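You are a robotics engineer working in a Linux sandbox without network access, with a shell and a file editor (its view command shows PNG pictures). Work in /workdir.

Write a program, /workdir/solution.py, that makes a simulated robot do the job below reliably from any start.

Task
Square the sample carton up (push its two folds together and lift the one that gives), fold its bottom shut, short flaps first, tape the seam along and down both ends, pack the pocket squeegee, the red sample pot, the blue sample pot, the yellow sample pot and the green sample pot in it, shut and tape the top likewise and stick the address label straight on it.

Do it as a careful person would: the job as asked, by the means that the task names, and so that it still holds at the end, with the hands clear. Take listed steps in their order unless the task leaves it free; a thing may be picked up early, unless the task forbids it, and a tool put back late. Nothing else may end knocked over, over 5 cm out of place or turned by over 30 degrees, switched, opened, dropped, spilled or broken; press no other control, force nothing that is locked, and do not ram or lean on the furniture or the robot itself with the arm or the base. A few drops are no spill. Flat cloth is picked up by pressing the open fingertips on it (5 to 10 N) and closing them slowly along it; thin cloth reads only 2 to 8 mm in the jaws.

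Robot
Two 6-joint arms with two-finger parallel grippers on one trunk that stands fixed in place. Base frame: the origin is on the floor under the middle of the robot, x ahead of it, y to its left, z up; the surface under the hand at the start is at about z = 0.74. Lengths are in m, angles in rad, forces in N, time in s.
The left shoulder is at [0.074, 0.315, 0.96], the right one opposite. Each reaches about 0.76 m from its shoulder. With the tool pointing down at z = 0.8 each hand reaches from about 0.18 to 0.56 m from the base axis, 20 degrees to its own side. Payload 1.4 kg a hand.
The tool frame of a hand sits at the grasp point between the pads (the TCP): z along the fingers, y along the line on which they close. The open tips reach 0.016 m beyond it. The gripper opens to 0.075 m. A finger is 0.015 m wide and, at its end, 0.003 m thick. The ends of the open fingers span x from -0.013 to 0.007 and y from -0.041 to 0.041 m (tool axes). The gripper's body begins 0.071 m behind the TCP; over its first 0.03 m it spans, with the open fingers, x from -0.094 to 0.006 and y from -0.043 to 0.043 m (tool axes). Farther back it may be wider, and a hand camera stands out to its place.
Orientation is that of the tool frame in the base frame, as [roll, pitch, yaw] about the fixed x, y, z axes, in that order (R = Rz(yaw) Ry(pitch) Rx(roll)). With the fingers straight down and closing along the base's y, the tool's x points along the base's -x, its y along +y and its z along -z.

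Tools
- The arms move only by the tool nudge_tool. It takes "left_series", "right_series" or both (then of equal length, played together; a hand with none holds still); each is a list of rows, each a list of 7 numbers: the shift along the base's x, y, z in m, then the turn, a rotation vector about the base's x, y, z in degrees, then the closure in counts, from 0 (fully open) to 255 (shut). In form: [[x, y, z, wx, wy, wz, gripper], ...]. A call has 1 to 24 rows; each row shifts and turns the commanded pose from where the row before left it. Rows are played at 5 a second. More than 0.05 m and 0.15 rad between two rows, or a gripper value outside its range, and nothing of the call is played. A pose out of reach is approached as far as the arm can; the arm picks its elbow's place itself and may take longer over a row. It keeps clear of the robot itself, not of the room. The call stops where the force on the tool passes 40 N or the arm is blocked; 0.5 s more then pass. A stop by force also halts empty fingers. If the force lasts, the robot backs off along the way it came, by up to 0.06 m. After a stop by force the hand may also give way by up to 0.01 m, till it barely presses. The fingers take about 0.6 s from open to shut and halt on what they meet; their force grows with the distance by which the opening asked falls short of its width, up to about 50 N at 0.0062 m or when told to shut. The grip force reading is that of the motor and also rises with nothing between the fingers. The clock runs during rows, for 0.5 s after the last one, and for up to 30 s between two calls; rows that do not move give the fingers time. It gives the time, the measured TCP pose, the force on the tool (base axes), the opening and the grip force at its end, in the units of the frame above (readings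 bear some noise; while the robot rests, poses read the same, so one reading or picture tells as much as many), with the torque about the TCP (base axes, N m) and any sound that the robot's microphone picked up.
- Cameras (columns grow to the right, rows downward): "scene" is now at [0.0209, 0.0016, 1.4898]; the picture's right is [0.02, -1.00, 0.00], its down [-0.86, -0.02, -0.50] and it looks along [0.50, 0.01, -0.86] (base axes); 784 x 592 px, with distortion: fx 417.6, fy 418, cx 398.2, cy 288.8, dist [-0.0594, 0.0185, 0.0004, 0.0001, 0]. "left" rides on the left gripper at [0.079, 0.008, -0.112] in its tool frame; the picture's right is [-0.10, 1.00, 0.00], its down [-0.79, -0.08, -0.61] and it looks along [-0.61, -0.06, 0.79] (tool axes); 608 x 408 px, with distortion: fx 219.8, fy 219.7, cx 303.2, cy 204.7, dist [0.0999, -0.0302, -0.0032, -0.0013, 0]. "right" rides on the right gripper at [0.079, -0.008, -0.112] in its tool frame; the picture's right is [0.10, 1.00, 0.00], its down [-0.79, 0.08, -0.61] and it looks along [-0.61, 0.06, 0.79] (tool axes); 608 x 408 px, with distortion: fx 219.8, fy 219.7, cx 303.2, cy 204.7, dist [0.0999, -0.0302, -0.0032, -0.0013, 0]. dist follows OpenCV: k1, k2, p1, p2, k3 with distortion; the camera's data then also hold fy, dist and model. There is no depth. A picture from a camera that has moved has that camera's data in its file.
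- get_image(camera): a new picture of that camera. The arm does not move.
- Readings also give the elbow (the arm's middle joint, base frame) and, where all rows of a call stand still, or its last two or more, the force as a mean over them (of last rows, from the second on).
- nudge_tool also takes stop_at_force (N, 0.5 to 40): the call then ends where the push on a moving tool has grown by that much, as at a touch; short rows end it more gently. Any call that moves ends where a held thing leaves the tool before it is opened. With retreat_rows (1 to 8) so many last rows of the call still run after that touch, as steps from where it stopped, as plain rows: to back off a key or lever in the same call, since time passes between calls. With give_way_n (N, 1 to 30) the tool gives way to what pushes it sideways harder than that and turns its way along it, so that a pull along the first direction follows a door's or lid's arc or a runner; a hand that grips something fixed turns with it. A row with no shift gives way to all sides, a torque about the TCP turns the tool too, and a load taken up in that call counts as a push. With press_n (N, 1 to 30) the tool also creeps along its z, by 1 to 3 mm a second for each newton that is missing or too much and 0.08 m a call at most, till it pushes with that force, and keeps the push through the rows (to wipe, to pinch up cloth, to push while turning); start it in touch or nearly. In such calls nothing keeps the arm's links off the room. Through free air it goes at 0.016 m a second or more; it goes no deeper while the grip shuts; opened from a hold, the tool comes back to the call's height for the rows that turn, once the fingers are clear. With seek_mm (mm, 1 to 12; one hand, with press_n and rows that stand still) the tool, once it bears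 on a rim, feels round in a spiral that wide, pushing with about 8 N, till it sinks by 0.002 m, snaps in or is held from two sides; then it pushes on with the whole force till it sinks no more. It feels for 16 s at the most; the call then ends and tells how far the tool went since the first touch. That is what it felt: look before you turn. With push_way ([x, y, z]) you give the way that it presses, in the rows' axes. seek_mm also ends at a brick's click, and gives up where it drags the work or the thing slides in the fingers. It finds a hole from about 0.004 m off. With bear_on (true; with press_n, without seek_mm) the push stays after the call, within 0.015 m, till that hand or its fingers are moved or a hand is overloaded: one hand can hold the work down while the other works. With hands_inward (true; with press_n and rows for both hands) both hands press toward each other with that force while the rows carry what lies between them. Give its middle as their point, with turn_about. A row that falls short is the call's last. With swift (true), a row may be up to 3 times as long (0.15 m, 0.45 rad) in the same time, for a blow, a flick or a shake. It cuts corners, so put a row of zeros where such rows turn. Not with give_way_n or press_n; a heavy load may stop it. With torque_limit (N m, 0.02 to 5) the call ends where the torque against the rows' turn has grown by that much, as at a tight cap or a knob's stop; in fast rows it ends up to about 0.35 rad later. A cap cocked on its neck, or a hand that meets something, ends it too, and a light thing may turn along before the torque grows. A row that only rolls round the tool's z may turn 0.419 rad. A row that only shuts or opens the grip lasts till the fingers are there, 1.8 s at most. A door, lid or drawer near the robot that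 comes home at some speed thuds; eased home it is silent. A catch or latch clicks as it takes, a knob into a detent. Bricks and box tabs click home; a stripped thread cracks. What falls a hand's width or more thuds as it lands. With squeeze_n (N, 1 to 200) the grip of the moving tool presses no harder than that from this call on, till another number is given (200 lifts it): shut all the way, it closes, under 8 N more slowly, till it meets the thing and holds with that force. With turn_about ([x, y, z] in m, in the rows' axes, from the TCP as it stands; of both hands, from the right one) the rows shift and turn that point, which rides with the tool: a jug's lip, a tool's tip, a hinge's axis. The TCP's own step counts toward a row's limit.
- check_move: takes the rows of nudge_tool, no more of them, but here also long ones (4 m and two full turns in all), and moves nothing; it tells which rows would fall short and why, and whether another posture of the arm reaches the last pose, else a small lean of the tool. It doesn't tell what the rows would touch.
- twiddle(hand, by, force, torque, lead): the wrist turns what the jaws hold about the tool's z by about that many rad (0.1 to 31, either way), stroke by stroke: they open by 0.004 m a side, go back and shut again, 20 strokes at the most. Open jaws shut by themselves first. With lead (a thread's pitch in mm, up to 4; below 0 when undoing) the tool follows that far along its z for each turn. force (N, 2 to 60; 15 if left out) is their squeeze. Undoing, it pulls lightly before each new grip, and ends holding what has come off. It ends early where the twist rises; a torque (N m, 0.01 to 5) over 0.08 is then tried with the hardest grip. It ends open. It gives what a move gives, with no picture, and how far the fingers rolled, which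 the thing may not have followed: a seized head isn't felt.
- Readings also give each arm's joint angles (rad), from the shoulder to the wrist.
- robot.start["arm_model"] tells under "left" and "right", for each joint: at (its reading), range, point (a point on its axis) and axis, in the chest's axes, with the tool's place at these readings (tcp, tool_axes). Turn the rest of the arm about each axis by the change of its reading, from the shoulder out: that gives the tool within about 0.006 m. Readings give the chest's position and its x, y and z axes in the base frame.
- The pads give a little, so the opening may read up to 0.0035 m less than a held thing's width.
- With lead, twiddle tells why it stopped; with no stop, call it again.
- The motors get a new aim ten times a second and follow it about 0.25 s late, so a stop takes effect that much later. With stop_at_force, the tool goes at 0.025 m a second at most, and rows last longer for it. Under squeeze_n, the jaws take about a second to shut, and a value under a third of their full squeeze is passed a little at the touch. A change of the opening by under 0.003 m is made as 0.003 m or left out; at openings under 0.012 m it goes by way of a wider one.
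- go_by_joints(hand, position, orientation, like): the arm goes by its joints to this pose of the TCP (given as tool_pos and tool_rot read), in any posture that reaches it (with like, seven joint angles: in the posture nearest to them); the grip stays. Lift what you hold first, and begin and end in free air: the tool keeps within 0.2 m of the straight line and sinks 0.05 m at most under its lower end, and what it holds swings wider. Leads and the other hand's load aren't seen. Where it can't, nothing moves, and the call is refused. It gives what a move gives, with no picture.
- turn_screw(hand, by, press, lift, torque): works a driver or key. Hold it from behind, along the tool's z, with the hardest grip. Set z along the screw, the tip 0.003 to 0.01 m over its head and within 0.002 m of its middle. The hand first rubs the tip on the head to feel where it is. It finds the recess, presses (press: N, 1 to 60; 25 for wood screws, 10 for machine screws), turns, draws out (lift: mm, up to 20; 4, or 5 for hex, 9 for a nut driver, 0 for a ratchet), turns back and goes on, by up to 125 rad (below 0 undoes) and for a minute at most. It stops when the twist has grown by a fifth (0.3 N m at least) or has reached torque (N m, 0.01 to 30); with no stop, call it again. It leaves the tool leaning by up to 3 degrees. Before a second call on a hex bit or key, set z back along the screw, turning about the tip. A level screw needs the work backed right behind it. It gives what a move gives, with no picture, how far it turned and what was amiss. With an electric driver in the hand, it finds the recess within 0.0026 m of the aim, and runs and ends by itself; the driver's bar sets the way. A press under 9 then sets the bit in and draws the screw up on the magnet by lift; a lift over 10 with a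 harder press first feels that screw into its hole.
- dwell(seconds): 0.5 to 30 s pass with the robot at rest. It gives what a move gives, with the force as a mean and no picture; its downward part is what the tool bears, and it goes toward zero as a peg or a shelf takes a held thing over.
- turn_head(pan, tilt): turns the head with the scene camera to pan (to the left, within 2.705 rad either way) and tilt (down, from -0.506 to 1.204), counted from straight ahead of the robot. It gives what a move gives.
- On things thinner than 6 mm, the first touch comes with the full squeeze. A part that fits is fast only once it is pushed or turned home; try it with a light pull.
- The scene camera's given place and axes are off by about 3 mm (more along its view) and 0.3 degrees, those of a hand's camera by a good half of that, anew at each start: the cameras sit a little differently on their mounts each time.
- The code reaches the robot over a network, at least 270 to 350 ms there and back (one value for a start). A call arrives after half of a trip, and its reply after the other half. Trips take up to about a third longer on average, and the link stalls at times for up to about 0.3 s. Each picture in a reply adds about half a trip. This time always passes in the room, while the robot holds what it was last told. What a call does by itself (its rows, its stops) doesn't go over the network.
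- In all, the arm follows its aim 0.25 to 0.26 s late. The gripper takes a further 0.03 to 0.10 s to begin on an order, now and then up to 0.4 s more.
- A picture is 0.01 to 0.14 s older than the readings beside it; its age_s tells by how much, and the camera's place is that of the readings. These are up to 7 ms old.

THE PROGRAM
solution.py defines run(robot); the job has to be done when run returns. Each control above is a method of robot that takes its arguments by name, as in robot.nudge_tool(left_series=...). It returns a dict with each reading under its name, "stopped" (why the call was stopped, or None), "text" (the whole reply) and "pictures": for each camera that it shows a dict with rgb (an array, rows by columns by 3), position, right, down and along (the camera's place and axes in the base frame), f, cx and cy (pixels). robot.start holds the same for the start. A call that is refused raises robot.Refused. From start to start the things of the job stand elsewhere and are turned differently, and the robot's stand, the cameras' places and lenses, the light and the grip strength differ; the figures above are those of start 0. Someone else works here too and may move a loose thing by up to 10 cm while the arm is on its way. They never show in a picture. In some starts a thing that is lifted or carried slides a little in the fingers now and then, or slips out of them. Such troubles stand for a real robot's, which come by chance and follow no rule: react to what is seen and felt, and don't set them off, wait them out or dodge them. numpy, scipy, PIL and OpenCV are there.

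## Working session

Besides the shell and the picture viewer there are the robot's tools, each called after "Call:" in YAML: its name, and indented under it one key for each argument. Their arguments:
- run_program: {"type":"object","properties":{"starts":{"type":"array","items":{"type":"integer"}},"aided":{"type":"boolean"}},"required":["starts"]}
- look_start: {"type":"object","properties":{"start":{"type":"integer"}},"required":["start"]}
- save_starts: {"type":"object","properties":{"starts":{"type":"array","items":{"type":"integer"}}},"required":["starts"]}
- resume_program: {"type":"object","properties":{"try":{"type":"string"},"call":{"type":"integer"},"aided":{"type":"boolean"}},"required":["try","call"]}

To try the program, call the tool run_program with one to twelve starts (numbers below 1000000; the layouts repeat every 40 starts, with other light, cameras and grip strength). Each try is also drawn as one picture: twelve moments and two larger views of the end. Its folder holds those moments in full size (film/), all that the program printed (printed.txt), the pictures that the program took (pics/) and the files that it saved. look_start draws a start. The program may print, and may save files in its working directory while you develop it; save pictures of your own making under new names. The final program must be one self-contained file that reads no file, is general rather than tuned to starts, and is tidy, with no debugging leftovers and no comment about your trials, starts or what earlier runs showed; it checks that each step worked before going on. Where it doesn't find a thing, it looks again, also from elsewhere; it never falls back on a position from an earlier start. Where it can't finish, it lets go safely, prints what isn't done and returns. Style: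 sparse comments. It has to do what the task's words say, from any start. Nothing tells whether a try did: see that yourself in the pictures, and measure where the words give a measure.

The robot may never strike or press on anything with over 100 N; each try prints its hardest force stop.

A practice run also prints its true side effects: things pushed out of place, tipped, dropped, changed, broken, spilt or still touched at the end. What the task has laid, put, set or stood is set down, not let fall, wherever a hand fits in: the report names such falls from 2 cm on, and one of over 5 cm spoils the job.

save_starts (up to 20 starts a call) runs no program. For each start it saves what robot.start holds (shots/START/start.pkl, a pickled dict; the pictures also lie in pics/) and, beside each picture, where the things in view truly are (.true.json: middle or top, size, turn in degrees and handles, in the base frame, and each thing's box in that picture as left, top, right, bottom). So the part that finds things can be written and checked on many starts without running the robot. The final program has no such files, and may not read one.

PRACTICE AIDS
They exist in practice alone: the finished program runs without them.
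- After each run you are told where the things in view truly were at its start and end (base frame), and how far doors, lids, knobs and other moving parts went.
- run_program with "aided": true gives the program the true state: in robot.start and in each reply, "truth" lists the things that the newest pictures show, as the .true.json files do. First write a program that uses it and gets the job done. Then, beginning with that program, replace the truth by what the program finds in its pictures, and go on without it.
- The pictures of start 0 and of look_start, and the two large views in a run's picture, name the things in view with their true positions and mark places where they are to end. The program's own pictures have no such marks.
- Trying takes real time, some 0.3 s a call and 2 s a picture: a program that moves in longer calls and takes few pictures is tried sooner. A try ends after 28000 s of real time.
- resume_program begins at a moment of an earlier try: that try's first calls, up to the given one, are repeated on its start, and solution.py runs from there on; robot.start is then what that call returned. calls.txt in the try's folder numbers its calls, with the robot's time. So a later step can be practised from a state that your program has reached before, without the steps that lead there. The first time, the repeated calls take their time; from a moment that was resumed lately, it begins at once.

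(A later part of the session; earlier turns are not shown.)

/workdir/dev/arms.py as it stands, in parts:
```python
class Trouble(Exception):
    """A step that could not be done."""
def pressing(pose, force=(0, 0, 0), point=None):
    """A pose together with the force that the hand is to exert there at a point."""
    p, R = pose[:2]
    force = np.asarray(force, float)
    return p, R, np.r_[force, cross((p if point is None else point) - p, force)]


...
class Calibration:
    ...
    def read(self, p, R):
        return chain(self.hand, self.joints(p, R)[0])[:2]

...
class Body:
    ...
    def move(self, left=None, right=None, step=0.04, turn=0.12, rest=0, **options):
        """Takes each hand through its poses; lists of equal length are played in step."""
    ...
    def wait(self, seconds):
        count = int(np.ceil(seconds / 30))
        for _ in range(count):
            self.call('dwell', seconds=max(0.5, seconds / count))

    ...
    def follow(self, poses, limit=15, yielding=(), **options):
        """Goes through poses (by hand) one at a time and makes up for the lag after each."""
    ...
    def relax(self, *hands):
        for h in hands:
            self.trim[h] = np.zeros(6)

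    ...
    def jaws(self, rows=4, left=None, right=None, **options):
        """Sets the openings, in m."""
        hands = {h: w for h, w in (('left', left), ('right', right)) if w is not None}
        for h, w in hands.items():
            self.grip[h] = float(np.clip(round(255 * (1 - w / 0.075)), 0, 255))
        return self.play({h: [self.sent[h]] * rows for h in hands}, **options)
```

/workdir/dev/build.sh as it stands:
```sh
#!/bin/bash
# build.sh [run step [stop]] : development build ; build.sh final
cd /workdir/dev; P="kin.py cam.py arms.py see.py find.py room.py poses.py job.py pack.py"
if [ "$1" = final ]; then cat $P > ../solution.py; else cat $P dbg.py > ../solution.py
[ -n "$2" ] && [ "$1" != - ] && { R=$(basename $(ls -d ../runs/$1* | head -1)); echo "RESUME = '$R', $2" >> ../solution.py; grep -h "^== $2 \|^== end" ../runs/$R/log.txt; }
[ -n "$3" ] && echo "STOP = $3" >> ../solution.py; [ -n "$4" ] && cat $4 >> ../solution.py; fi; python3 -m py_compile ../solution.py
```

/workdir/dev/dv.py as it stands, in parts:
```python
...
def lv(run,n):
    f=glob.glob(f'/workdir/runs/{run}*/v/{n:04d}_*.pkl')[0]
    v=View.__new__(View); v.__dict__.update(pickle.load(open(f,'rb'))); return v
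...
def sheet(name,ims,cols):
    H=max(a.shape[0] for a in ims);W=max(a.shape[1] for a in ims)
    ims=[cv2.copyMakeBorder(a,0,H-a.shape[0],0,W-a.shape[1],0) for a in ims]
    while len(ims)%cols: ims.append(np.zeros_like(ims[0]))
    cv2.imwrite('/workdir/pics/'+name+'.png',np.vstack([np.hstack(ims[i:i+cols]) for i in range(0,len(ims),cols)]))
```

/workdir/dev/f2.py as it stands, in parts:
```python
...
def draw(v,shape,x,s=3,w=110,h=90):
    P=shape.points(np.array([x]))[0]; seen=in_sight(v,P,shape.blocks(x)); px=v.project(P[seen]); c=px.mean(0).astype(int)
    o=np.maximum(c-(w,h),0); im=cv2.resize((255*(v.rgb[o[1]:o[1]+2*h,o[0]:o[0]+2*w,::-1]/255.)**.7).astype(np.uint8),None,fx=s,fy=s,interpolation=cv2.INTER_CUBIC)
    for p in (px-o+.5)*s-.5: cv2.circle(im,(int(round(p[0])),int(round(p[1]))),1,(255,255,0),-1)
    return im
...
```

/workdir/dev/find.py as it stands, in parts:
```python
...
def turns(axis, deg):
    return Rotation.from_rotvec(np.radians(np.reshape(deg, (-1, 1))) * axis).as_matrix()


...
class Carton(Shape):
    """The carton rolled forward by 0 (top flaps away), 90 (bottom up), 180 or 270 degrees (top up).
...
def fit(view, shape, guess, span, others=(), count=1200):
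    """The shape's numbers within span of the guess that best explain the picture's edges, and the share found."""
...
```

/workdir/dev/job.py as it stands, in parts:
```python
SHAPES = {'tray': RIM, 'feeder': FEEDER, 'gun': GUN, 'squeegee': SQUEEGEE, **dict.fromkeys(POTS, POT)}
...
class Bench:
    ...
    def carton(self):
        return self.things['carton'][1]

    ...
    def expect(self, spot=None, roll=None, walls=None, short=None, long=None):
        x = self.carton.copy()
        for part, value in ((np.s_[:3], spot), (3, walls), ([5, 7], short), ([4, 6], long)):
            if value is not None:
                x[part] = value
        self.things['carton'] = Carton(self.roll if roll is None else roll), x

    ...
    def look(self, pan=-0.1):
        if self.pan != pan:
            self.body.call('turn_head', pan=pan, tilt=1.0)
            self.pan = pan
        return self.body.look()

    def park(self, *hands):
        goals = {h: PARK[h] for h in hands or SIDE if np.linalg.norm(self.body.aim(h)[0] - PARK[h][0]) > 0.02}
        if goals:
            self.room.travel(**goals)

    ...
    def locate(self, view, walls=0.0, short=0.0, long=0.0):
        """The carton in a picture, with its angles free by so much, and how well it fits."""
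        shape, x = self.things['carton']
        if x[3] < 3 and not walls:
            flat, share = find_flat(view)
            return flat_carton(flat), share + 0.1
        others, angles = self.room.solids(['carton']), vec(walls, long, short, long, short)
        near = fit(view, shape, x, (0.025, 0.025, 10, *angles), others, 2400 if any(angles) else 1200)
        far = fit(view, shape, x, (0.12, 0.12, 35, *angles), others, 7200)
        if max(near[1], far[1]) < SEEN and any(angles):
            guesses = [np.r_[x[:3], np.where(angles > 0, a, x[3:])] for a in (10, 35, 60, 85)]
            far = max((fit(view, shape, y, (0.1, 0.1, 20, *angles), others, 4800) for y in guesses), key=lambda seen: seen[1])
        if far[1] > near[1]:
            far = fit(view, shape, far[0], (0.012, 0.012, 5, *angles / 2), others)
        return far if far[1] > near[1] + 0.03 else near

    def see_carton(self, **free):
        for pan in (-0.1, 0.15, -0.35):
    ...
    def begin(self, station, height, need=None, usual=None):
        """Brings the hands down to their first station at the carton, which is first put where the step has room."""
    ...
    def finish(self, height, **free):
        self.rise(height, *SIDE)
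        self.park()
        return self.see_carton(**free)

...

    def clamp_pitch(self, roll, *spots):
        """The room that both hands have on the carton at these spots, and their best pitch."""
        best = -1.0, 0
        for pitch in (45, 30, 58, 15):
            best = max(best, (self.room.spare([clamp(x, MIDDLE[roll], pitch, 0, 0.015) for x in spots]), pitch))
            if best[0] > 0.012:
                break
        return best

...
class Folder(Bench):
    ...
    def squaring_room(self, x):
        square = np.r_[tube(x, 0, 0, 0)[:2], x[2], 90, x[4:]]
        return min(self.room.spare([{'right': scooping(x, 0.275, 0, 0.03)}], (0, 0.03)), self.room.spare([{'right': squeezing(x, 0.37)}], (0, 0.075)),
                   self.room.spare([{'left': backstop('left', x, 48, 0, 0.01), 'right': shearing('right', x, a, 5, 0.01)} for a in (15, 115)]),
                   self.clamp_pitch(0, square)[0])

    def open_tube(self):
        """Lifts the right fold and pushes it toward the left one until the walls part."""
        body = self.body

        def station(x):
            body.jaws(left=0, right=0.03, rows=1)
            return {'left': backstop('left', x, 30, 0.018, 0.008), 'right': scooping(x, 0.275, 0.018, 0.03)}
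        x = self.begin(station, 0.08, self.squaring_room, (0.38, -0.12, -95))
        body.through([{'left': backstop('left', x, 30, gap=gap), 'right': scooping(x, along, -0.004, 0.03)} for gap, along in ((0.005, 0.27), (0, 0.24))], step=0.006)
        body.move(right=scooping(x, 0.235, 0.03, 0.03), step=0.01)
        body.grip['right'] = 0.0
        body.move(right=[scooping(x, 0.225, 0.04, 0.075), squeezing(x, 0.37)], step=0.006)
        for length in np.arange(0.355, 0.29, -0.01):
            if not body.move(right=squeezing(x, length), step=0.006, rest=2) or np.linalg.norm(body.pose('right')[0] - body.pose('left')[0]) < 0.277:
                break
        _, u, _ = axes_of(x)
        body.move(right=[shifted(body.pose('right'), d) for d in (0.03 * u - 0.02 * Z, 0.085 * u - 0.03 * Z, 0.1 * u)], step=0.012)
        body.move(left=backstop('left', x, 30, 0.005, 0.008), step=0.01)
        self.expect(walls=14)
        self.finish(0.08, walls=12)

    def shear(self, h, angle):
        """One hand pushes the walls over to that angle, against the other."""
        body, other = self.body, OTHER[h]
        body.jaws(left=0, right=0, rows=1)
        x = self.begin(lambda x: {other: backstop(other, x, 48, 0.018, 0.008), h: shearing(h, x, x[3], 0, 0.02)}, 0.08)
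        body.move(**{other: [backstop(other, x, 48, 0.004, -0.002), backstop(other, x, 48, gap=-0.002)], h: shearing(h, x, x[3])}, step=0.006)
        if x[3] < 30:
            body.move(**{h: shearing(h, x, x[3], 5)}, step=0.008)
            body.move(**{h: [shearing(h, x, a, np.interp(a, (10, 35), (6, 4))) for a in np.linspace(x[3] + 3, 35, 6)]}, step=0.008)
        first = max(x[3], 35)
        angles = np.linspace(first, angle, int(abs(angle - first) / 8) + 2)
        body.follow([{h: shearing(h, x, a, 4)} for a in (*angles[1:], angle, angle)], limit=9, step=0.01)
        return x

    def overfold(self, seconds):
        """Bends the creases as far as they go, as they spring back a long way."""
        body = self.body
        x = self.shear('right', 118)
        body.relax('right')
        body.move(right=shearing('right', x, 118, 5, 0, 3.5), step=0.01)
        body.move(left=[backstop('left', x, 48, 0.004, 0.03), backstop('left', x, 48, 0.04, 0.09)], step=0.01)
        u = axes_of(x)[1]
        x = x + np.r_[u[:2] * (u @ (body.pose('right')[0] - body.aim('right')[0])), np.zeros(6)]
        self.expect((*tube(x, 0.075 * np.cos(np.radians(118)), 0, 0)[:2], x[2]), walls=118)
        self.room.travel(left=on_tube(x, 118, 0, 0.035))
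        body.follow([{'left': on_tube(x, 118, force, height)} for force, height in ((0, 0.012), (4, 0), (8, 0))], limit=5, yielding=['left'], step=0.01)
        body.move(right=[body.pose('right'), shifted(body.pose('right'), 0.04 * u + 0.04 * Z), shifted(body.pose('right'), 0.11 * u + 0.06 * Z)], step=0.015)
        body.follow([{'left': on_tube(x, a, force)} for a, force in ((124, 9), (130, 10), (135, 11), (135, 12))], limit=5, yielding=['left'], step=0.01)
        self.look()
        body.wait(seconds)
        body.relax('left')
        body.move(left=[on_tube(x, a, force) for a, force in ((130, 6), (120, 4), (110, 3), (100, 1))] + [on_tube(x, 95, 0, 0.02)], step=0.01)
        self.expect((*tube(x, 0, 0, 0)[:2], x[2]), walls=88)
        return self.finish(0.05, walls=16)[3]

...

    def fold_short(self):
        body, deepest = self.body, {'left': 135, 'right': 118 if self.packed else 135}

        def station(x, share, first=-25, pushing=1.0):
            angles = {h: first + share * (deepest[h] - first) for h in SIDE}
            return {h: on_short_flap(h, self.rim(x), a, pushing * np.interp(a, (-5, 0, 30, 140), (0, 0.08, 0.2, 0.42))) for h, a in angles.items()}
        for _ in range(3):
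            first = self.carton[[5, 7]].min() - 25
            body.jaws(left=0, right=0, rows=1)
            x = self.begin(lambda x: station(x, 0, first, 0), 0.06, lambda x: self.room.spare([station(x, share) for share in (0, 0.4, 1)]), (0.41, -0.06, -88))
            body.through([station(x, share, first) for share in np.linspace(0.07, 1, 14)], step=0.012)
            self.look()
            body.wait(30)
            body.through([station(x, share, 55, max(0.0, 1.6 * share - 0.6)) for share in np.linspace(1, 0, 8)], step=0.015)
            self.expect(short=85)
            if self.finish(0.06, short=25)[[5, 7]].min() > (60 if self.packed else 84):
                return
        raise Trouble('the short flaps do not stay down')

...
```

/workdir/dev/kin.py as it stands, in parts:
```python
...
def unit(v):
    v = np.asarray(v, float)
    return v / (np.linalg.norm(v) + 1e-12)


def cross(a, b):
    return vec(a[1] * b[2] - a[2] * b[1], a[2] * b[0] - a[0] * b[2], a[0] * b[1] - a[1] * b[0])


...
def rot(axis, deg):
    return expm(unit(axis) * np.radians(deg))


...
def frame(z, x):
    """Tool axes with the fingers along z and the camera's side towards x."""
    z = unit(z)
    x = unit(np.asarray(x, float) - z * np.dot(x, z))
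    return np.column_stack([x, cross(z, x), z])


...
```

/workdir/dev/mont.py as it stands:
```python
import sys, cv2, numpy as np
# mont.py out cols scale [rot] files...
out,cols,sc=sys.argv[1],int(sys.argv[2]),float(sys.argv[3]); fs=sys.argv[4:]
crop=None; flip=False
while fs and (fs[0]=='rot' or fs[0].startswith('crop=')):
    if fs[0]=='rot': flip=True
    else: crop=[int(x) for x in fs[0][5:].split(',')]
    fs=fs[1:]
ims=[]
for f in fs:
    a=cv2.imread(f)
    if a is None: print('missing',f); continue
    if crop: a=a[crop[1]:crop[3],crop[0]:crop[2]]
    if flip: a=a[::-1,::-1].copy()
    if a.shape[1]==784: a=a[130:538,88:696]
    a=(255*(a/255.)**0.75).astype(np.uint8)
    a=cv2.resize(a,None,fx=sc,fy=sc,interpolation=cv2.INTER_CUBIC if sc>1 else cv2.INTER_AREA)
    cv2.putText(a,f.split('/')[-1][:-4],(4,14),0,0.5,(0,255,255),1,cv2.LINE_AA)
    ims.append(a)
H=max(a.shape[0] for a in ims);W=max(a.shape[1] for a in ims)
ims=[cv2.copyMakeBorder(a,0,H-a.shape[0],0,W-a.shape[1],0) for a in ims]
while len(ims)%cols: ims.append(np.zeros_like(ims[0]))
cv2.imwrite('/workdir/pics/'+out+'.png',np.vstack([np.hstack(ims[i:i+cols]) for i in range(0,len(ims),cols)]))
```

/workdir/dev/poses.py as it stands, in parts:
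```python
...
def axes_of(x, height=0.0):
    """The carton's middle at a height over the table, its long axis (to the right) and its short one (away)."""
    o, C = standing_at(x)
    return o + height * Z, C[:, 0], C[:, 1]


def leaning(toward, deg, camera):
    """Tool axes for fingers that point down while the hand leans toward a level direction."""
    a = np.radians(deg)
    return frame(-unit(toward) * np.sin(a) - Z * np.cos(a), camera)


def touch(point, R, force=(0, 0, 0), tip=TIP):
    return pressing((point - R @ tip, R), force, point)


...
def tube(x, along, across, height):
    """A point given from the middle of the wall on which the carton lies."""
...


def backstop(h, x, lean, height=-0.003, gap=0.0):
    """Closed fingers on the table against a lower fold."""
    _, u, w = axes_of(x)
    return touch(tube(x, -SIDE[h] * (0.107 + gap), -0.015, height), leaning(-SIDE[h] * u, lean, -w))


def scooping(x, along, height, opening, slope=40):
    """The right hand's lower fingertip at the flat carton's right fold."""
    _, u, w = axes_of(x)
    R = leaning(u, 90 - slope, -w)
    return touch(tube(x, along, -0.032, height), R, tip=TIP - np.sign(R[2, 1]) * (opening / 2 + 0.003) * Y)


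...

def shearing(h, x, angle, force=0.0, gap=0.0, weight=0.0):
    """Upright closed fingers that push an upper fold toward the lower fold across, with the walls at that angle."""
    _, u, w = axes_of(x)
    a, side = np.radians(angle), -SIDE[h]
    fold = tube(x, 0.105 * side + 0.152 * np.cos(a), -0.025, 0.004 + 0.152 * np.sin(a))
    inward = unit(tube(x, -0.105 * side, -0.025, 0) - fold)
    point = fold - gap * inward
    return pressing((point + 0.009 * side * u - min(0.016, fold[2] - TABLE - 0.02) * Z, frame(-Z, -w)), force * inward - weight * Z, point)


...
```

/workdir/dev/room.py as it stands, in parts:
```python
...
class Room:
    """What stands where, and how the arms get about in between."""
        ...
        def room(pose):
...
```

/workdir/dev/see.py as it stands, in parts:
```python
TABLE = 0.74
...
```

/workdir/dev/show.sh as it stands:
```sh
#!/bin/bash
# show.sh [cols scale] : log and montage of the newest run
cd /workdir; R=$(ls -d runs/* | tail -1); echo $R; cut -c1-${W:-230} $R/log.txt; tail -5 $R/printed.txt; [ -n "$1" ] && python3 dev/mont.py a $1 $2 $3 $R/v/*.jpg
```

View /workdir/runs/050_start16/film.png

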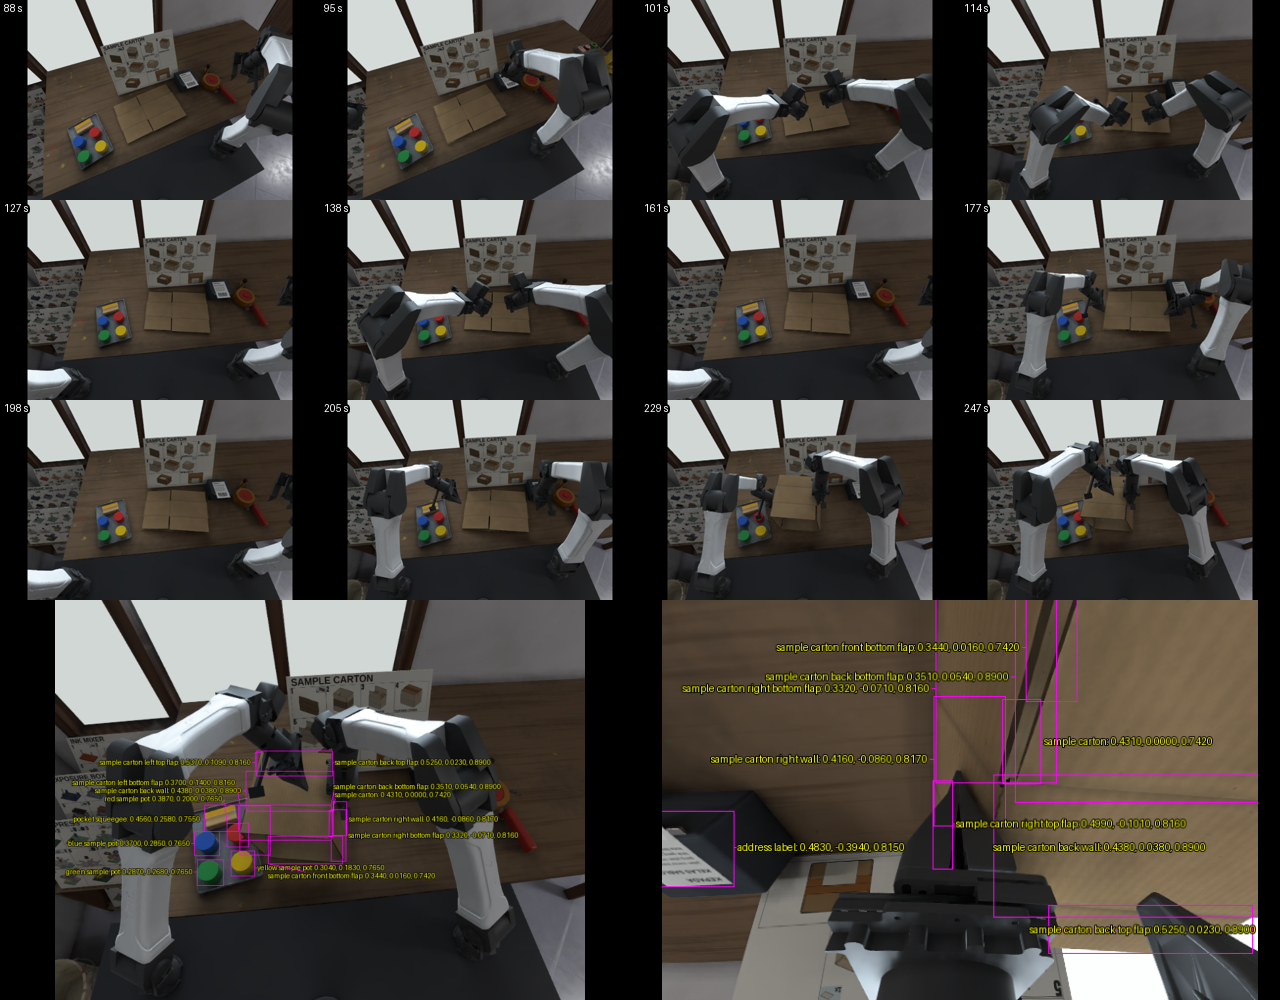

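```bash
cd /workdir/dev; python3 - <<'E'
p='poses.py'; s=open(p).read()
old=s[s.index("def backstop"):s.index("def scooping")]
new='''def backstop(x, lean, height=-0.003, gap=0.0):
    """The closed left hand on the table against the left fold."""
    _, u, w = axes_of(x)
    return touch(tube(x, -0.107 - gap, -0.015, height), leaning(-u, lean, -w))


'''
s=s.replace(old,new)
old=s[s.index("def shearing"):s.index("def clamp")]
new='''def shearing(x, angle, force=0.0, gap=0.0):
    """Upright closed fingers that push the right fold toward the left one, with the walls at that angle."""
    _, u, w = axes_of(x)
    a = np.radians(angle)
    fold = tube(x, 0.105 + 0.152 * np.cos(a), -0.025, 0.004 + 0.152 * np.sin(a))
    inward = unit(tube(x, -0.105, -0.025, 0) - fold)
    point = fold - gap * inward
    return pressing((point + 0.009 * u - min(0.016, fold[2] - TABLE - 0.02) * Z, frame(-Z, -w)), force * inward, point)


def on_tube(x, angle, down=0.0, over=0.0, height=0.0):
    """The closed right hand on the upper wall, pushing down the side walls, which stand at that angle, and across them."""
    _, u, w = axes_of(x)
    up = rot(w, -angle) @ u
    return touch(tube(x, 0.065, -0.01, 0.005 + height) + 0.152 * up, leaning(u, 38, -w), over * cross(up, w) - down * up)


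'''
s=s.replace(old,new)
open(p,'w').write(s)

p='job.py'; s=open(p).read()
s=s.replace("backstop('left', x,","backstop(x,").replace("shearing('right', x,","shearing(x,")
old=s[s.index("    def shear(self"):s.index("    def fold_short")]
new='''    def raise_walls(self):
        """Pushes the right fold up and over toward the left one."""
        body = self.body
        body.jaws(left=0, right=0, rows=1)
        x = self.begin(lambda x: {'left': backstop(x, 48, 0.018, 0.008), 'right': shearing(x, x[3], 0, 0.02)}, 0.08)
        body.move(left=[backstop(x, 48, 0.004, -0.002), backstop(x, 48, gap=-0.002)], right=shearing(x, x[3]), step=0.006)
        first = max(x[3] + 3, 35)
        body.move(right=[shearing(x, a, np.interp(a, (10, 35), (6, 4))) for a in (x[3], *np.linspace(x[3] + 3, first, 6))], step=0.008)
        body.follow([{'right': shearing(x, a, 4)} for a in (*np.arange(first + 8, 110, 9), 114, 114)], limit=9, step=0.01)
        body.wait(30)
        body.relax('right')
        body.move(right=[shearing(x, a, 2 * (a > 95)) for a in range(107, 56, -7)] + [shearing(x, 58, 0, 0.02)], step=0.012)
        body.move(left=backstop(x, 48, 0.005, 0.012), step=0.01)
        self.expect((*tube(x, 0, 0, 0)[:2], x[2]), walls=0)
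        self.expect((*tube(self.carton, 0.075 + 0.075 * np.cos(np.radians(62)), 0, 0)[:2], x[2]), walls=62)
        self.finish(0.08, walls=16)

    def rock(self, angle, seconds):
        """Leads the upper wall over, so that the creases are bent to that angle for a while."""
        body, braced = self.body, self.carton[3] < 78

        def station(x):
            return {'right': on_tube(x, x[3], height=0.015), **({'left': backstop(x, 48, 0.018, 0.008)} if braced else {})}

        def lead(angles):
            body.follow([{'right': on_tube(x, a, np.interp(a, (90, 135), (12, 9)), 0.08 * (a - x[3]))} for a in angles], limit=6, yielding=['right'], step=0.01)
        body.jaws(left=0, right=0, rows=1)
        x = self.begin(station, 0.05)
        if braced:
            body.move(left=[backstop(x, 48, 0.004, -0.002), backstop(x, 48, gap=-0.002)], step=0.006)
        body.move(right=[on_tube(x, x[3], force) for force in (0, 12)], step=0.008)
        if braced:
            lead(np.arange(x[3] + 5, 101, 6))
            body.move(left=[backstop(x, 48, 0.004, 0.02), backstop(x, 60, 0.06, 0.07)], step=0.015)
            self.park('left')
        first = 98 if braced else x[3]
        lead([*np.linspace(first, angle, int(abs(angle - first) / 7) + 2)[1:], angle])
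        self.look()
        body.wait(seconds)
        body.relax('right')
        body.move(right=[on_tube(x, a, 8 * (1 - share), 0.08 * (angle - x[3]) * (1 - share)) for a, share in zip(np.linspace(angle, 91, 6), np.linspace(0, 1, 6))], step=0.01)
        self.expect((*tube(x, 0, 0, 0)[:2], x[2]), walls=88)
        return self.finish(0.06, walls=16)[3]

    def square_up(self):
        seconds, back = 20, 90
        for _ in range(10):
            angle = self.carton[3]
            if abs(angle - 90) < 1.6:
                return
            if angle < 5:
                self.expect(walls=2)
                self.open_tube()
            elif angle < 50:
                self.raise_walls()
            elif angle < 90:
                self.rock(137, seconds)
                seconds, back = 30, 90
            else:
                back -= 2 + 1.5 * (angle - 90)
                self.rock(back, 0.5)
        raise Trouble('the carton does not stay square')

'''
s=s.replace(old,new)
s=s.replace("""        self.expect((*tube(x, 0, 0, 0)[:2], x[2]), walls=0)
        self.expect((*tube(self.carton, 0.075 + 0.075 * np.cos(np.radians(62)), 0, 0)[:2], x[2]), walls=62)
""","""        self.expect_walls(62)
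""").replace("""        self.expect((*tube(x, 0, 0, 0)[:2], x[2]), walls=88)
""","""        self.expect_walls(88)
""").replace('''    def open_tube(self):''','''    def expect_walls(self, angle):
        self.expect((*tube(self.carton, 0.075 * np.cos(np.radians(angle)), 0, 0)[:2], self.carton[2]), walls=angle)

    def open_tube(self):''')
open(p,'w').write(s)
E
./build.sh 050 1 3
```

```text
== 1 square the carton call 40 t=88 real 0
```

Call:
resume_program:
  try: "049_start16"
  call: 40
  aided: true

```text
start 16: the program ran to its end; ended at 667 s after 239 calls; force stops 0; side effects: none; picture: runs/051_start16/film.png
truly, at the start (base frame, m): sample carton middle [0.407, -0.03, 0.742], turned -85.0 degrees; pocket squeegee middle [0.456, 0.258, 0.755], turned 105.0 degrees; sample carton inside top [0.363, -0.034, 0.818], turned -85.0 degrees; red sample pot middle [0.387, 0.2, 0.765], turned 90.0 degrees; blue sample pot middle [0.37, 0.285, 0.765], turned 99.0 degrees; yellow sample pot middle [0.304, 0.183, 0.765], turned 108.0 degrees; green sample pot middle [0.287, 0.268, 0.765], turned 117.0 degrees; address label middle [0.483, -0.394, 0.815], turned -91.0 degrees; sample carton front bottom flap middle [0.319, -0.038, 0.742], turned to 0.0 degrees (shut 90.0, open 0.0); sample carton left bottom flap middle [0.32, -0.007, 0.748], turned to 0.0 degrees (shut 90.0, open 0.0); sample carton back bottom flap middle [0.331, -0.187, 0.751], turned to 0.0 degrees (shut 90.0, open 0.0); goods tray middle [0.379, 0.243, 0.746], turned 102.0 degrees; sample carton left wall middle [0.405, 0.0, 0.748], turned to 2.0 degrees (shut 90.0, open 0.0); sample carton back wall middle [0.419, -0.18, 0.751], turned to 178.0 degrees (shut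 90.0, open 0.0); sample carton left top flap middle [0.49, 0.006, 0.748], turned to 0.0 degrees (shut 90.0, open 0.0); sample carton front top flap middle [0.496, -0.023, 0.742], turned to 0.0 degrees (shut 90.0, open 0.0)
truly, at the end (base frame, m): pocket squeegee middle [0.456, 0.258, 0.755], turned 105.0 degrees; red sample pot middle [0.387, 0.2, 0.765], turned 90.0 degrees; blue sample pot middle [0.37, 0.285, 0.765], turned 99.0 degrees; yellow sample pot middle [0.304, 0.183, 0.765], turned 108.0 degrees; green sample pot middle [0.287, 0.268, 0.765], turned 117.0 degrees; address label middle [0.483, -0.394, 0.815], turned -91.0 degrees; red tape gun middle [0.407, -0.555, 0.769], turned 7.0 degrees; label feeder middle [0.509, -0.394, 0.777], turned -91.0 degrees; sample carton right wall middle [0.341, -0.213, 0.819], turned to 88.5 degrees (shut 90.0, open 0.0); sample carton right bottom flap middle [0.258, -0.196, 0.818], turned to -0.0 degrees (shut 90.0, open 0.0); sample carton right top flap middle [0.425, -0.23, 0.818], turned to -0.0 degrees (shut 90.0, open 0.0); goods tray middle [0.379, 0.243, 0.746], turned 102.0 degrees; sample carton back wall middle [0.362, -0.11, 0.895], turned to 91.5 degrees (shut 90.0, open 0.0); sample carton back bottom flap middle [0.275, -0.092, 0.895], turned to 0.0 degrees (shut 90.0, open 0.0); sample carton back top flap middle [0.449, -0.127, 0.895], turned to 0.0 degrees (shut 90.0, open 0.0)
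truly, parts that move: sample carton front bottom flap turns from 90 (shut) to 0 (open) degrees: 0 at the start, 0 to 0.3 on the way, 0.2 at the end; sample carton left bottom flap turns from 90 (shut) to 0 (open) degrees: 0 at the start, 0 to 0 on the way, -0 at the end; sample carton back bottom flap turns from 90 (shut) to 0 (open) degrees: 0 at the start, 0 to 0 on the way, 0 at the end; sample carton left wall turns from 90 (shut) to 0 (open) degrees: 2 at the start, 2 to 135 on the way, 88.5 at the end; sample carton back wall turns from 90 (shut) to 0 (open) degrees: 178 at the start, 45 to 178 on the way, 91.5 at the end; sample carton left top flap turns from 90 (shut) to 0 (open) degrees: 0 at the start, 0 to 2.4 on the way, 1.2 at the end; sample carton front top flap turns from 90 (shut) to 0 (open) degrees: 0 at the start, 0 to 0.1 on the way, 0.1 at the end; sample carton right wall turns from 90 (shut) to 0 (open) degrees: 2 at the start, 2 to 135 on the way, 88.5 at the end
```

```bash
cd /workdir/dev; ./show.sh | head -42
```

```text
runs/051_start16
== 1 square the carton call 40 t=88 real 1
  #45 in_place [413 -104 -85.5 2.0 0 0 0 0] 0.63 NOT FOUND | T [ 414 -105  746] -85.4 bw=178 lw=2 rw=2
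  #59 see_carton [408 -126 -98.6 2.0 0 0 0 0] 1.10  | T bw=178 rw=2
  #63 in_place [408 -126 -98.5 2.0 0 0 0 0] 0.62 NOT FOUND | T [ 409 -127  746] -98.7 bw=178 lw=2 rw=2
  #76 see_carton [405 -126 -99.6 2.0 0 0 0 0] 1.10  | T bw=178 rw=2
  arranged [405 -126 -99.6] need 5 stand 16
  #93 see_carton [407 -115 -100.6 7.7 0 0 0 0] 0.79  | T [ 406 -115  756] -100.5 bw=171 rw=9
  #117 see_carton [413 -69 -101.1 65.6 0 0 0 0] 0.84  | T rw=65
  #140 look [430   0 796] 78.6 bw=45 rw=135
  #145 see_carton [408 -58 -101.1 80.2 0 0 0 0] 0.82  | T rw=93
  #162 look [419  -2 796] 79.1 bw=45 rw=135
  #167 see_carton [399 -55 -100.9 80.0 0 0 0 0] 0.83  | T rw=93
  #185 look [408  -1 796] 78.2 bw=45 rw=135
  #190 see_carton [385 -70 -101.4 92.7 0 0 0 0] 0.86  | T rw=93
  #200 look [384 -81 818] -101.0 bw=95 lw=85 rw=85
  #205 see_carton [386 -69 -101.4 81.3 0 0 0 0] 0.85  | T rw=88
  #221 look [397 -15 796] 78.6 bw=45 rw=135
  #226 see_carton [374 -85 -101.0 92.6 0 0 0 0] 0.88  | T rw=93
  #237 look [373 -98 818] -100.8 bw=96 lw=84 rw=84
  #242 see_carton [374 -86 -100.9 83.1 0 0 0 0] 0.86  | T bw=92 rw=88
  #259 look [384 -35 796] 78.6 bw=45 rw=135
  #264 see_carton [362 -102 -101.5 92.5 0 0 0 0] 0.84  | T bw=87 rw=93
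  #274 look [ 362 -112  818] -101.3 bw=95 lw=85 rw=85
  #279 see_carton [361 -107 -101.4 88.4 0 0 0 0] 0.85  | T bw=92 rw=88
Traceback (most recent call last):
  File "solution.py", line 2229, in run
    step()
    ~~~~^^
  File "solution.py", line 1600, in square_up
    raise Trouble('the carton does not stay square')
<run_path>.Trouble: the carton does not stay square
```

```bash
cd /workdir/dev; cat find.py | sed -n 1,150p; cat dv.py f2.py
```

```text
POTS = {'red': 2, 'blue': 221, 'yellow': 52, 'green': 135}
HALF_L, HALF_W, FLAP = 0.107, 0.0765, 0.075
MIDDLE = {0: 0.0785, 90: 0.126, 180: 0.0785, 270: 0.0528}


def turns(axis, deg):
    return Rotation.from_rotvec(np.radians(np.reshape(deg, (-1, 1))) * axis).as_matrix()


def box_edges(half, least=0.02):
    steps, edges = np.linspace(-0.85, 0.85, 6), []
    for k in np.flatnonzero(2 * vec(*half) > least):
        for a, b in ((-1, -1), (-1, 1), (1, -1), (1, 1)):
            edges.append(np.roll(np.c_[steps, np.full(6, a), np.full(6, b)], k, axis=1) * half)
    return np.array(edges)


def ring_edges(radius):
    a = np.linspace(0, 2 * PI, 48, endpoint=False).reshape(8, 6)
    return radius * np.stack([np.cos(a), np.sin(a), 0 * a], -1)


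class Shape:
    """Boxes, upright drums and level rings that stand on the table at x, y and a turn in degrees."""

    def __init__(self, boxes=(), drums=(), rings=()):
        self.centres = np.array([part[0] for part in (*boxes, *drums, *rings)], float)
        self.solids = [(vec(*half), 0.0) for _, half in boxes] + [(vec(r, r, h), r) for _, r, h in drums]
        self.edges = [box_edges(half) for _, half in boxes] + [np.zeros((0, 6, 3))] * len(drums) + [ring_edges(r) for _, r in rings]

    def local(self, x):
        return np.broadcast_to(self.centres, (len(x), *self.centres.shape)), np.broadcast_to(np.eye(3), (len(x), len(self.centres), 3, 3))

    def parts(self, x):
        (p, R), turn = self.local(x), turns(Z, x[:, 2])
        return np.c_[x[:, :2], np.full(len(x), TABLE)][:, None] + p @ turn.transpose(0, 2, 1), turn[:, None] @ R

    def blocks(self, x):
        p, R = self.parts(np.array([x], float))
        return [(p[0, i], R[0, i], *solid) for i, solid in enumerate(self.solids)]

    def points(self, x, chosen=None):
        p, R = self.parts(x)
        local = np.concatenate(self.edges)
        part = np.concatenate([np.full(len(e), i) for i, e in enumerate(self.edges)])
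        if chosen is not None:
            local, part = local[chosen], part[chosen]
        return p[:, part, None] + local @ R[:, part].transpose(0, 1, 3, 2)


class Carton(Shape):
    """The carton rolled forward by 0 (top flaps away), 90 (bottom up), 180 or 270 degrees (top up).
    After x, y and turn come the angle of its walls and the folds of the front, right, back and left flap at its open end."""

    def __init__(self, roll):
        self.roll = roll
        self.solids = [(vec(*half), 0.0) for w, h, f in 2 * [(0.105, 0.0505, 0.1005), (0.075, 0.0465, 0.071)]
                       for half in ((w, h, 0.002), (f, FLAP / 2, 0.002), (f, FLAP / 2, 0.002))]
        self.edges = [box_edges(half) for half, _ in self.solids]

    def local(self, x):
        n, shear = len(x), x[:, 3]
        p, R, corner = [], [], np.zeros((n, 3))
        for i in range(4):
            wall = turns(-Y, i // 2 * 180 + i % 2 * shear)
            w, h, _ = self.solids[3 * i][0]
            middle = corner + wall @ vec(w, 0, -0.0017)
            corner = corner + wall @ vec(2 * w, 0, 0)
            p.append(middle), R.append(wall)
            for end in (-1, 1):
                shut = end == -1 and self.roll > 90
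                fold = np.full(n, 90.0) if shut else x[:, 4 + i] * ((end == -1) == (self.roll <= 90))
                flap = wall @ turns(X, end * fold)
                p.append(middle + wall @ vec(0, end * h, 0) + flap @ vec(0, end * FLAP / 2, 0)), R.append(flap)
        p, R = np.stack(p, 1), np.stack(R, 1)
        p = p - p[:, ::3].mean(1, keepdims=True)
        roll = rot(-X, self.roll)
        height = MIDDLE[self.roll] if self.roll else 0.0037 + 0.075 * np.sin(np.radians(shear))[:, None, None]
        return p @ roll.T + height * Z, roll @ R


POT = Shape(drums=[((0, 0, 0.025), 0.027, 0.0208)], rings=[((0, 0, 0.046), 0.027)])
SQUEEGEE = Shape([((0, 0.011, 0.015), (0.045, 0.016, 0.011)), ((0, -0.016, 0.015), (0.045, 0.011, 0.003))])
TRAY = Shape([((0, 0, 0.011), (0.085, 0.125, 0.001))])
FEEDER = Shape([((0, 0.026, 0.037), (0.06, 0.059, 0.037)), ((0, 0, 0.075), (0.038, 0.057, 0.0003))])
GUN = Shape([((-0.092, -0.017, 0.027), (0.062, 0.012, 0.014))], [((0.036, 0.009, 0.027), 0.053, 0.0265), ((0.128, -0.04, 0.027), 0.026, 0.0265)],
            [((0.036, 0.009, 0.055), 0.037), ((0.036, 0.009, 0.054), 0.053)])


def in_sight(view, points, blocks):
    seen = (points - view.p) @ view.R[:, 2] > 0.03
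    for centre, R, half, rounding in blocks:
        start, d = (points - centre) @ R, (view.p - points) @ R + 1e-9
        t = np.stack([(s * np.maximum(half - 0.0004 - vec(0.2, 0.2, 0) * rounding, 1e-4) - start) / d for s in (-1, 1)])
        seen &= (t.min(0).max(-1) > t.max(0).min(-1)) | (t.max(0).min(-1) < 0)
    return seen


def slopes(view, blur):
    """Gradients of the colours, relative to the brightness around, and none where the robot stands."""
    if not hasattr(view, 'free'):
        view.free, view.slopes = 1 - robot_mask(view).astype(np.float32), {}
    if blur not in view.slopes:
        picture = view.rgb.astype(np.float32)
        scale = blur * view.free / (cv2.GaussianBlur(picture.mean(2), (0, 0), 3 * blur + 2) + 20)
        smooth = cv2.GaussianBlur(picture, (0, 0), blur)
        view.slopes[blur] = [g * scale[..., None] for g in np.gradient(smooth, axis=(1, 0))]
    return view.slopes[blur]


def edge_strength(view, points, seen, blur):
    px = view.project(points).astype(np.float32)
    t = np.gradient(px, axis=-2)
    t *= seen[..., None] / (np.linalg.norm(t, axis=-1, keepdims=True) + 1e-6)
    flat = px.reshape(len(px), -1, 2)
    gx, gy = (cv2.remap(g, flat, None, cv2.INTER_LINEAR).reshape(*px.shape[:-1], 3) for g in slopes(view, blur))
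    return np.linalg.norm((gx * t[..., 1:] - gy * t[..., :1]).sum(-2), axis=-1) / np.maximum(seen.sum(-1), 1)


def fit(view, shape, guess, span, others=(), count=1200):
    """The shape's numbers within span of the guess that best explain the picture's edges, and the share found."""
    rng, best, span = np.random.default_rng(0), vec(*guess), vec(*span)
    x = best + span * rng.uniform(-1, 1, (count, len(span)))
    spread = span * 1.5 / count ** (1 / max(3, np.count_nonzero(span)))
    for _ in range(9):
        points = shape.points(best[None])[0]
        seen = in_sight(view, points, shape.blocks(best) + list(others))
        chosen = seen.sum(1) > 2
        if not chosen.any():
            return best, 0.0
        px = view.project(points[chosen])
        pixels = np.linalg.norm(view.project(shape.points(best[None] + spread * (np.arange(len(span)) < 3), chosen)[0]) - px, axis=-1).mean()
        blur = min((0.8, 1.3, 2.0, 3.0, 4.5), key=lambda b: abs(b - 0.6 * pixels))
        weight = seen[chosen].mean(1) * np.sqrt(np.linalg.norm(px[:, 0] - px[:, -1], axis=1))
        strength = np.concatenate([edge_strength(view, shape.points(part, chosen), seen[chosen], blur) for part in np.array_split(x, len(x) // 1200 + 1)])
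        order = np.argsort(-(np.log1p(strength / 0.05) @ weight))
        best, found = x[order[0]], np.tanh(strength[order[0]] / 0.05)
        x = np.repeat(x[order[:20]], 20, axis=0)
        x[np.arange(400) % 20 > 0] += spread * rng.normal(size=(380, len(span))) * (rng.random((380, len(span))) < 0.7)
        spread = spread * 0.68
    free = view.sample(shape.points(best[None], chosen)[0], view.free).mean(1)
    return best, float(found @ weight / max(free @ weight, 0.5 * weight.sum()))


def top_view(view, z, cell=0.002):
    """Points of a level plane, with the hue, saturation and value seen there."""
    grid = np.stack(np.meshgrid(np.arange(0.1, 0.9, cell), np.arange(-0.85, 0.7, cell), [z], indexing='ij'), -1)[:, :, 0]
    slopes(view, 1.3)
import os, pickle, json, sys, glob, time
for _f in ('kin','cam','arms','see','find','room','poses','job','pack'): exec(open(f'/workdir/dev/{_f}.py').read())
np.set_printoptions(precision=4,suppress=True,linewidth=160)
def load(path):
    pic,last,truth=pickle.load(open(path,'rb'))
    return View(pic),last,{t['name']:t for t in (truth or [])}
def lv(run,n):
    f=glob.glob(f'/workdir/runs/{run}*/v/{n:04d}_*.pkl')[0]
    v=View.__new__(View); v.__dict__.update(pickle.load(open(f,'rb'))); return v
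def start_view(s,cam='scene'):
    d=pickle.load(open(f'/workdir/shots/{s}/start.pkl','rb')); v=View(d['pictures'][cam]); v.name=cam; v.given=v.p,v.R
    v.hands={h:(np.array(d[h+'_tool_pos']),Rotation.from_euler('xyz',d[h+'_tool_rot']).as_matrix(),d[h+'_gripper_width']) for h in SIDE}
    v.truth={t['name']:t for t in json.load(open(f'/workdir/shots/{s}/pics/000_{cam}.true.json'))['things']}
    return v
def ortho(v,o,ex,ey,ur,vr,res=0.0005,grid=0.01,gain=1.0):
    us=np.arange(ur[0],ur[1]-1e-9,res); vs=np.arange(vr[1],vr[0]+1e-9,-res)
    P=o+us[None,:,None]*ex+vs[:,None,None]*ey
    px=v.project(P).astype(np.float32)
    im=cv2.remap(v.rgb,px[...,0],px[...,1],cv2.INTER_CUBIC)[...,::-1]
    im=(255*(im/255.)**(1/gain)).astype(np.uint8).copy()
    if grid:
        for u in np.arange(np.ceil(ur[0]/grid)*grid,ur[1],grid):
            for w in np.arange(np.ceil(vr[0]/grid)*grid,vr[1],grid):
                c=(int(round((u-ur[0])/res)),int(round((vr[1]-w)/res)))
                big=abs(u/grid/5-round(u/grid/5))<.01 and abs(w/grid/5-round(w/grid/5))<.01
                cv2.circle(im,c,2 if big else 1 if grid/res>25 else 0,(255,255,0),-1)
                if big: cv2.putText(im,f'{u*1000:.0f},{w*1000:.0f}',(c[0]+3,c[1]-3),0,0.33,(255,255,0),1,cv2.LINE_AA)
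    return im
def sheet(name,ims,cols):
    H=max(a.shape[0] for a in ims);W=max(a.shape[1] for a in ims)
    ims=[cv2.copyMakeBorder(a,0,H-a.shape[0],0,W-a.shape[1],0) for a in ims]
    while len(ims)%cols: ims.append(np.zeros_like(ims[0]))
    cv2.imwrite('/workdir/pics/'+name+'.png',np.vstack([np.hstack(ims[i:i+cols]) for i in range(0,len(ims),cols)]))
from dv import *
def draw(v,shape,x,s=3,w=110,h=90):
    P=shape.points(np.array([x]))[0]; seen=in_sight(v,P,shape.blocks(x)); px=v.project(P[seen]); c=px.mean(0).astype(int)
    o=np.maximum(c-(w,h),0); im=cv2.resize((255*(v.rgb[o[1]:o[1]+2*h,o[0]:o[0]+2*w,::-1]/255.)**.7).astype(np.uint8),None,fx=s,fy=s,interpolation=cv2.INTER_CUBIC)
    for p in (px-o+.5)*s-.5: cv2.circle(im,(int(round(p[0])),int(round(p[1]))),1,(255,255,0),-1)
    return im
if __name__=='__main__':
  ims=[]
  for run,n,roll,g,sp in (('015',83,0,(.338,-.05,-91,100,0,0,0),(.05,.05,10,20,0,0,0)),('019',110,0,(.33,-.14,-90,90,0,0,0),(.03,.03,10,8,0,0,0)),('027',123,90,(.39,-.08,-90,90,0,0,0),(.03,.03,10,8,0,0,0)),
     ('039',174,90,(.43,-.07,-50,90,90,45,45),(.03,.03,12,0,0,20,20)),('040',260,90,(.43,-.07,-50,90,90,90,90),(.03,.03,14,0,0,0,0)),('041',273,180,(.41,-.08,-90,90,0,0,0),(.03,.03,12,0,0,0,0)),('041',284,270,(.41,-.08,-90,90,0,0,0),(.03,.03,14,0,0,0,0)),('030',134,90,(.41,-.08,-90,90,80,0,0),(.03,.03,14,0,30,0,0))):
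    fs=sorted(glob.glob(f'/workdir/runs/{run}*/v/*scene.pkl')); n=min((int(f[-14:-10]) for f in fs),key=lambda k:abs(k-n))
    v=lv(run,n); v.p,v.R=v.given; t0=time.time(); x,sh=fit(v,Carton(roll),g,sp)
    T=v.truth; print(run,n,x.round(3),round(sh,2),f'{time.time()-t0:.1f}s',{k[14:]:(T[k]['centre'],T[k].get('yaw'),T[k].get('now')) for k in T if k=='sample carton' or k.endswith('wall')})
    ims.append(draw(v,Carton(roll),x,2))
  sheet('b',ims,4)
```

```bash
cd /workdir/dev; cat > f5.py <<'E'
from dv import *
from f2 import draw
ims=[]
for n,xs in ((145,[(.408,-.058,-101.1,80.2),(.405,-.073,-101.1,93)]),(205,[(.386,-.069,-101.4,81.3),(.385,-.076,-101.4,88)])):
    v=lv('051',n)
    for x in xs:
        y,s=fit(v,Carton(0),(*x,0,0,0,0),(.003,.003,1,1.5,0,0,0,0))
        print(n,y[:4].round(3),round(s,3)); ims.append(draw(v,Carton(0),y,3,95,75))
sheet('b',ims,2)
E
python3 f5.py
```

```text
145 [   0.408   -0.057 -101.085   80.023] 0.82
145 [   0.404   -0.072 -100.962   92.394] 0.845
205 [   0.386   -0.069 -101.36    81.429] 0.853
205 [   0.384   -0.077 -101.425   87.363] 0.876
```

View /workdir/pics/b.png

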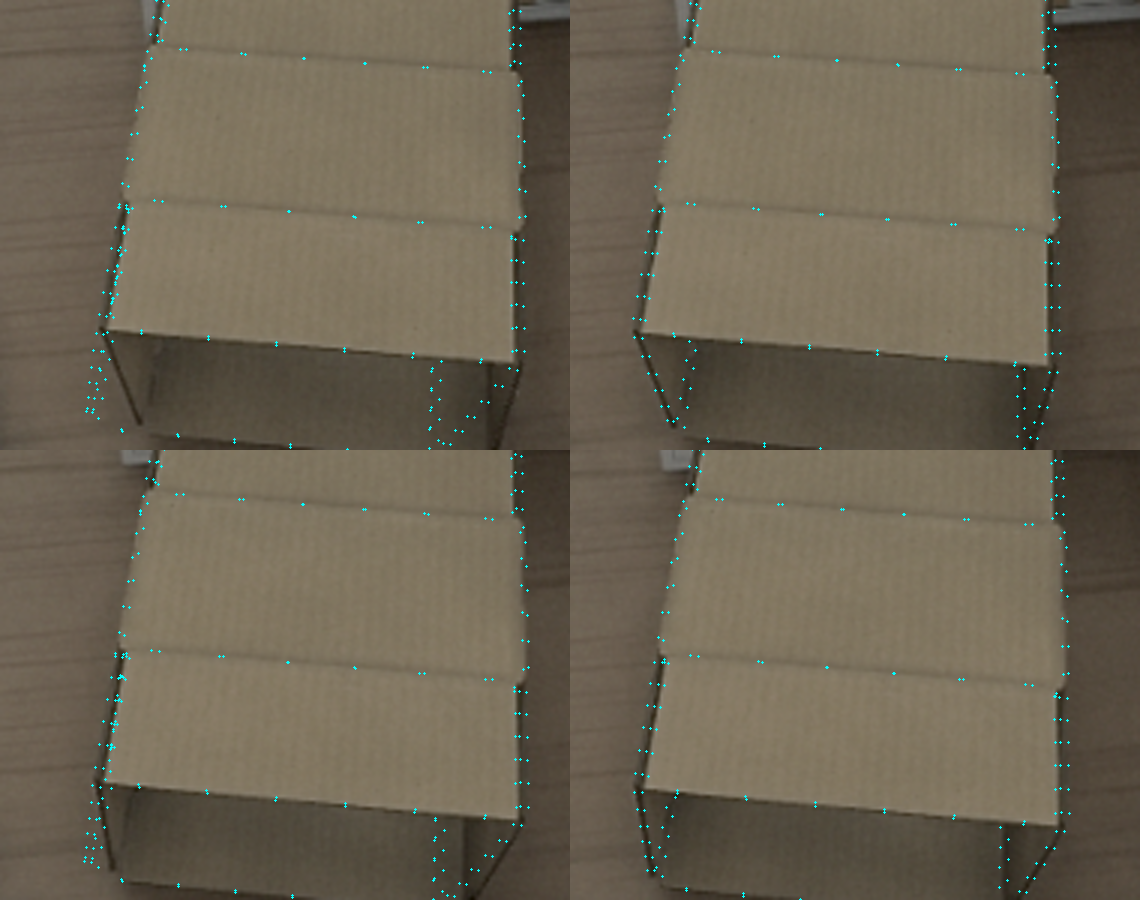

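```bash
cd /workdir/dev; python3 - <<'E'
p='find.py'; s=open(p).read()
s=s.replace('''    def parts(self, x):
''','''    def varied(self, x, changes):
        return x + changes

    def parts(self, x):
''')
s=s.replace('''    def local(self, x):
        n, shear''','''    def varied(self, x, changes):
        """The upper wall of the lying tube, which shows best, stays put while the others lean."""
        y = x + changes
        if not self.roll:
            y[:, :2] += 0.075 * (np.cos(np.radians(x[..., 3])) - np.cos(np.radians(y[:, 3])))[:, None] * turns(Z, y[:, 2])[:, :2, 0]
        return y

    def local(self, x):
        n, shear''')
s=s.replace("x = best + span * rng.uniform(-1, 1, (count, len(span)))","x = shape.varied(best, span * rng.uniform(-1, 1, (count, len(span))))")
s=s.replace('''        x = np.repeat(x[order[:20]], 20, axis=0)
        x[np.arange(400) % 20 > 0] += spread * rng.normal(size=(380, len(span))) * (rng.random((380, len(span))) < 0.7)
''','''        changed = (rng.random((400, len(span))) < 0.7) & (np.arange(400) % 20 > 0)[:, None]
        x = shape.varied(np.repeat(x[order[:20]], 20, axis=0), spread * rng.normal(size=changed.shape) * changed)
''')
open(p,'w').write(s)
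p='job.py'; s=open(p).read()
s=s.replace('''        if far[1] > near[1]:
            far = fit(view, shape, far[0], (0.012, 0.012, 5, *angles / 2), others)
        return far if far[1] > near[1] + 0.03 else near
''','''        if far[1] > near[1]:
            far = fit(view, shape, far[0], (0.012, 0.012, 5, *angles / 2), others)
        x, share = far if far[1] > near[1] + 0.03 else near
        return fit(view, shape, x, (0.003, 0.003, 1, *angles), others) if any(angles) else (x, share)
''')
s=s.replace("""                back -= 2 + 1.5 * (angle - 90)
""","""                back -= 1.2 * (angle - 90)
""")
open(p,'w').write(s)
E
cat > f5.py <<'E'
from dv import *
class J(Job):
    def __init__(s,v):
        s.room=Room(None); s.things=s.room.things
        s.things.update({k:(SHAPES[k] if r is None else Carton(r),x) for k,(r,x) in v.things.items()})
for n in (93,117,145,167,190,205,226,242,264,279):
    v=lv('051',n); t=time.time(); x,s=J(v).locate(v,walls=16); T=v.truth
    print(n,x[:4].round(3),round(s,2),[T[k]['now'] for k in T if k.endswith('right wall')],round(time.time()-t,1))
E
python3 f5.py
```

```text
93 [   0.407   -0.115 -100.623    7.912] 0.79 [9.1] 1.0
117 [   0.413   -0.069 -101.096   65.522] 0.84 [65.2] 1.1
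145 [   0.404   -0.072 -100.972   92.406] 0.84 [92.7] 0.9
167 [   0.396   -0.07  -101.131   92.303] 0.85 [92.7] 0.8
190 [   0.385   -0.07  -101.37    92.772] 0.86 [92.7] 0.8
205 [   0.384   -0.077 -101.398   87.37 ] 0.87 [87.7] 0.8
226 [   0.374   -0.085 -101.04    92.58 ] 0.87 [92.7] 1.0
242 [   0.374   -0.086 -100.962   83.034] 0.86 [88.0] 1.3
264 [   0.362   -0.102 -101.458   92.449] 0.84 [92.7] 0.8
279 [   0.362   -0.103 -101.35    84.562] 0.84 [88.5] 1.7
```

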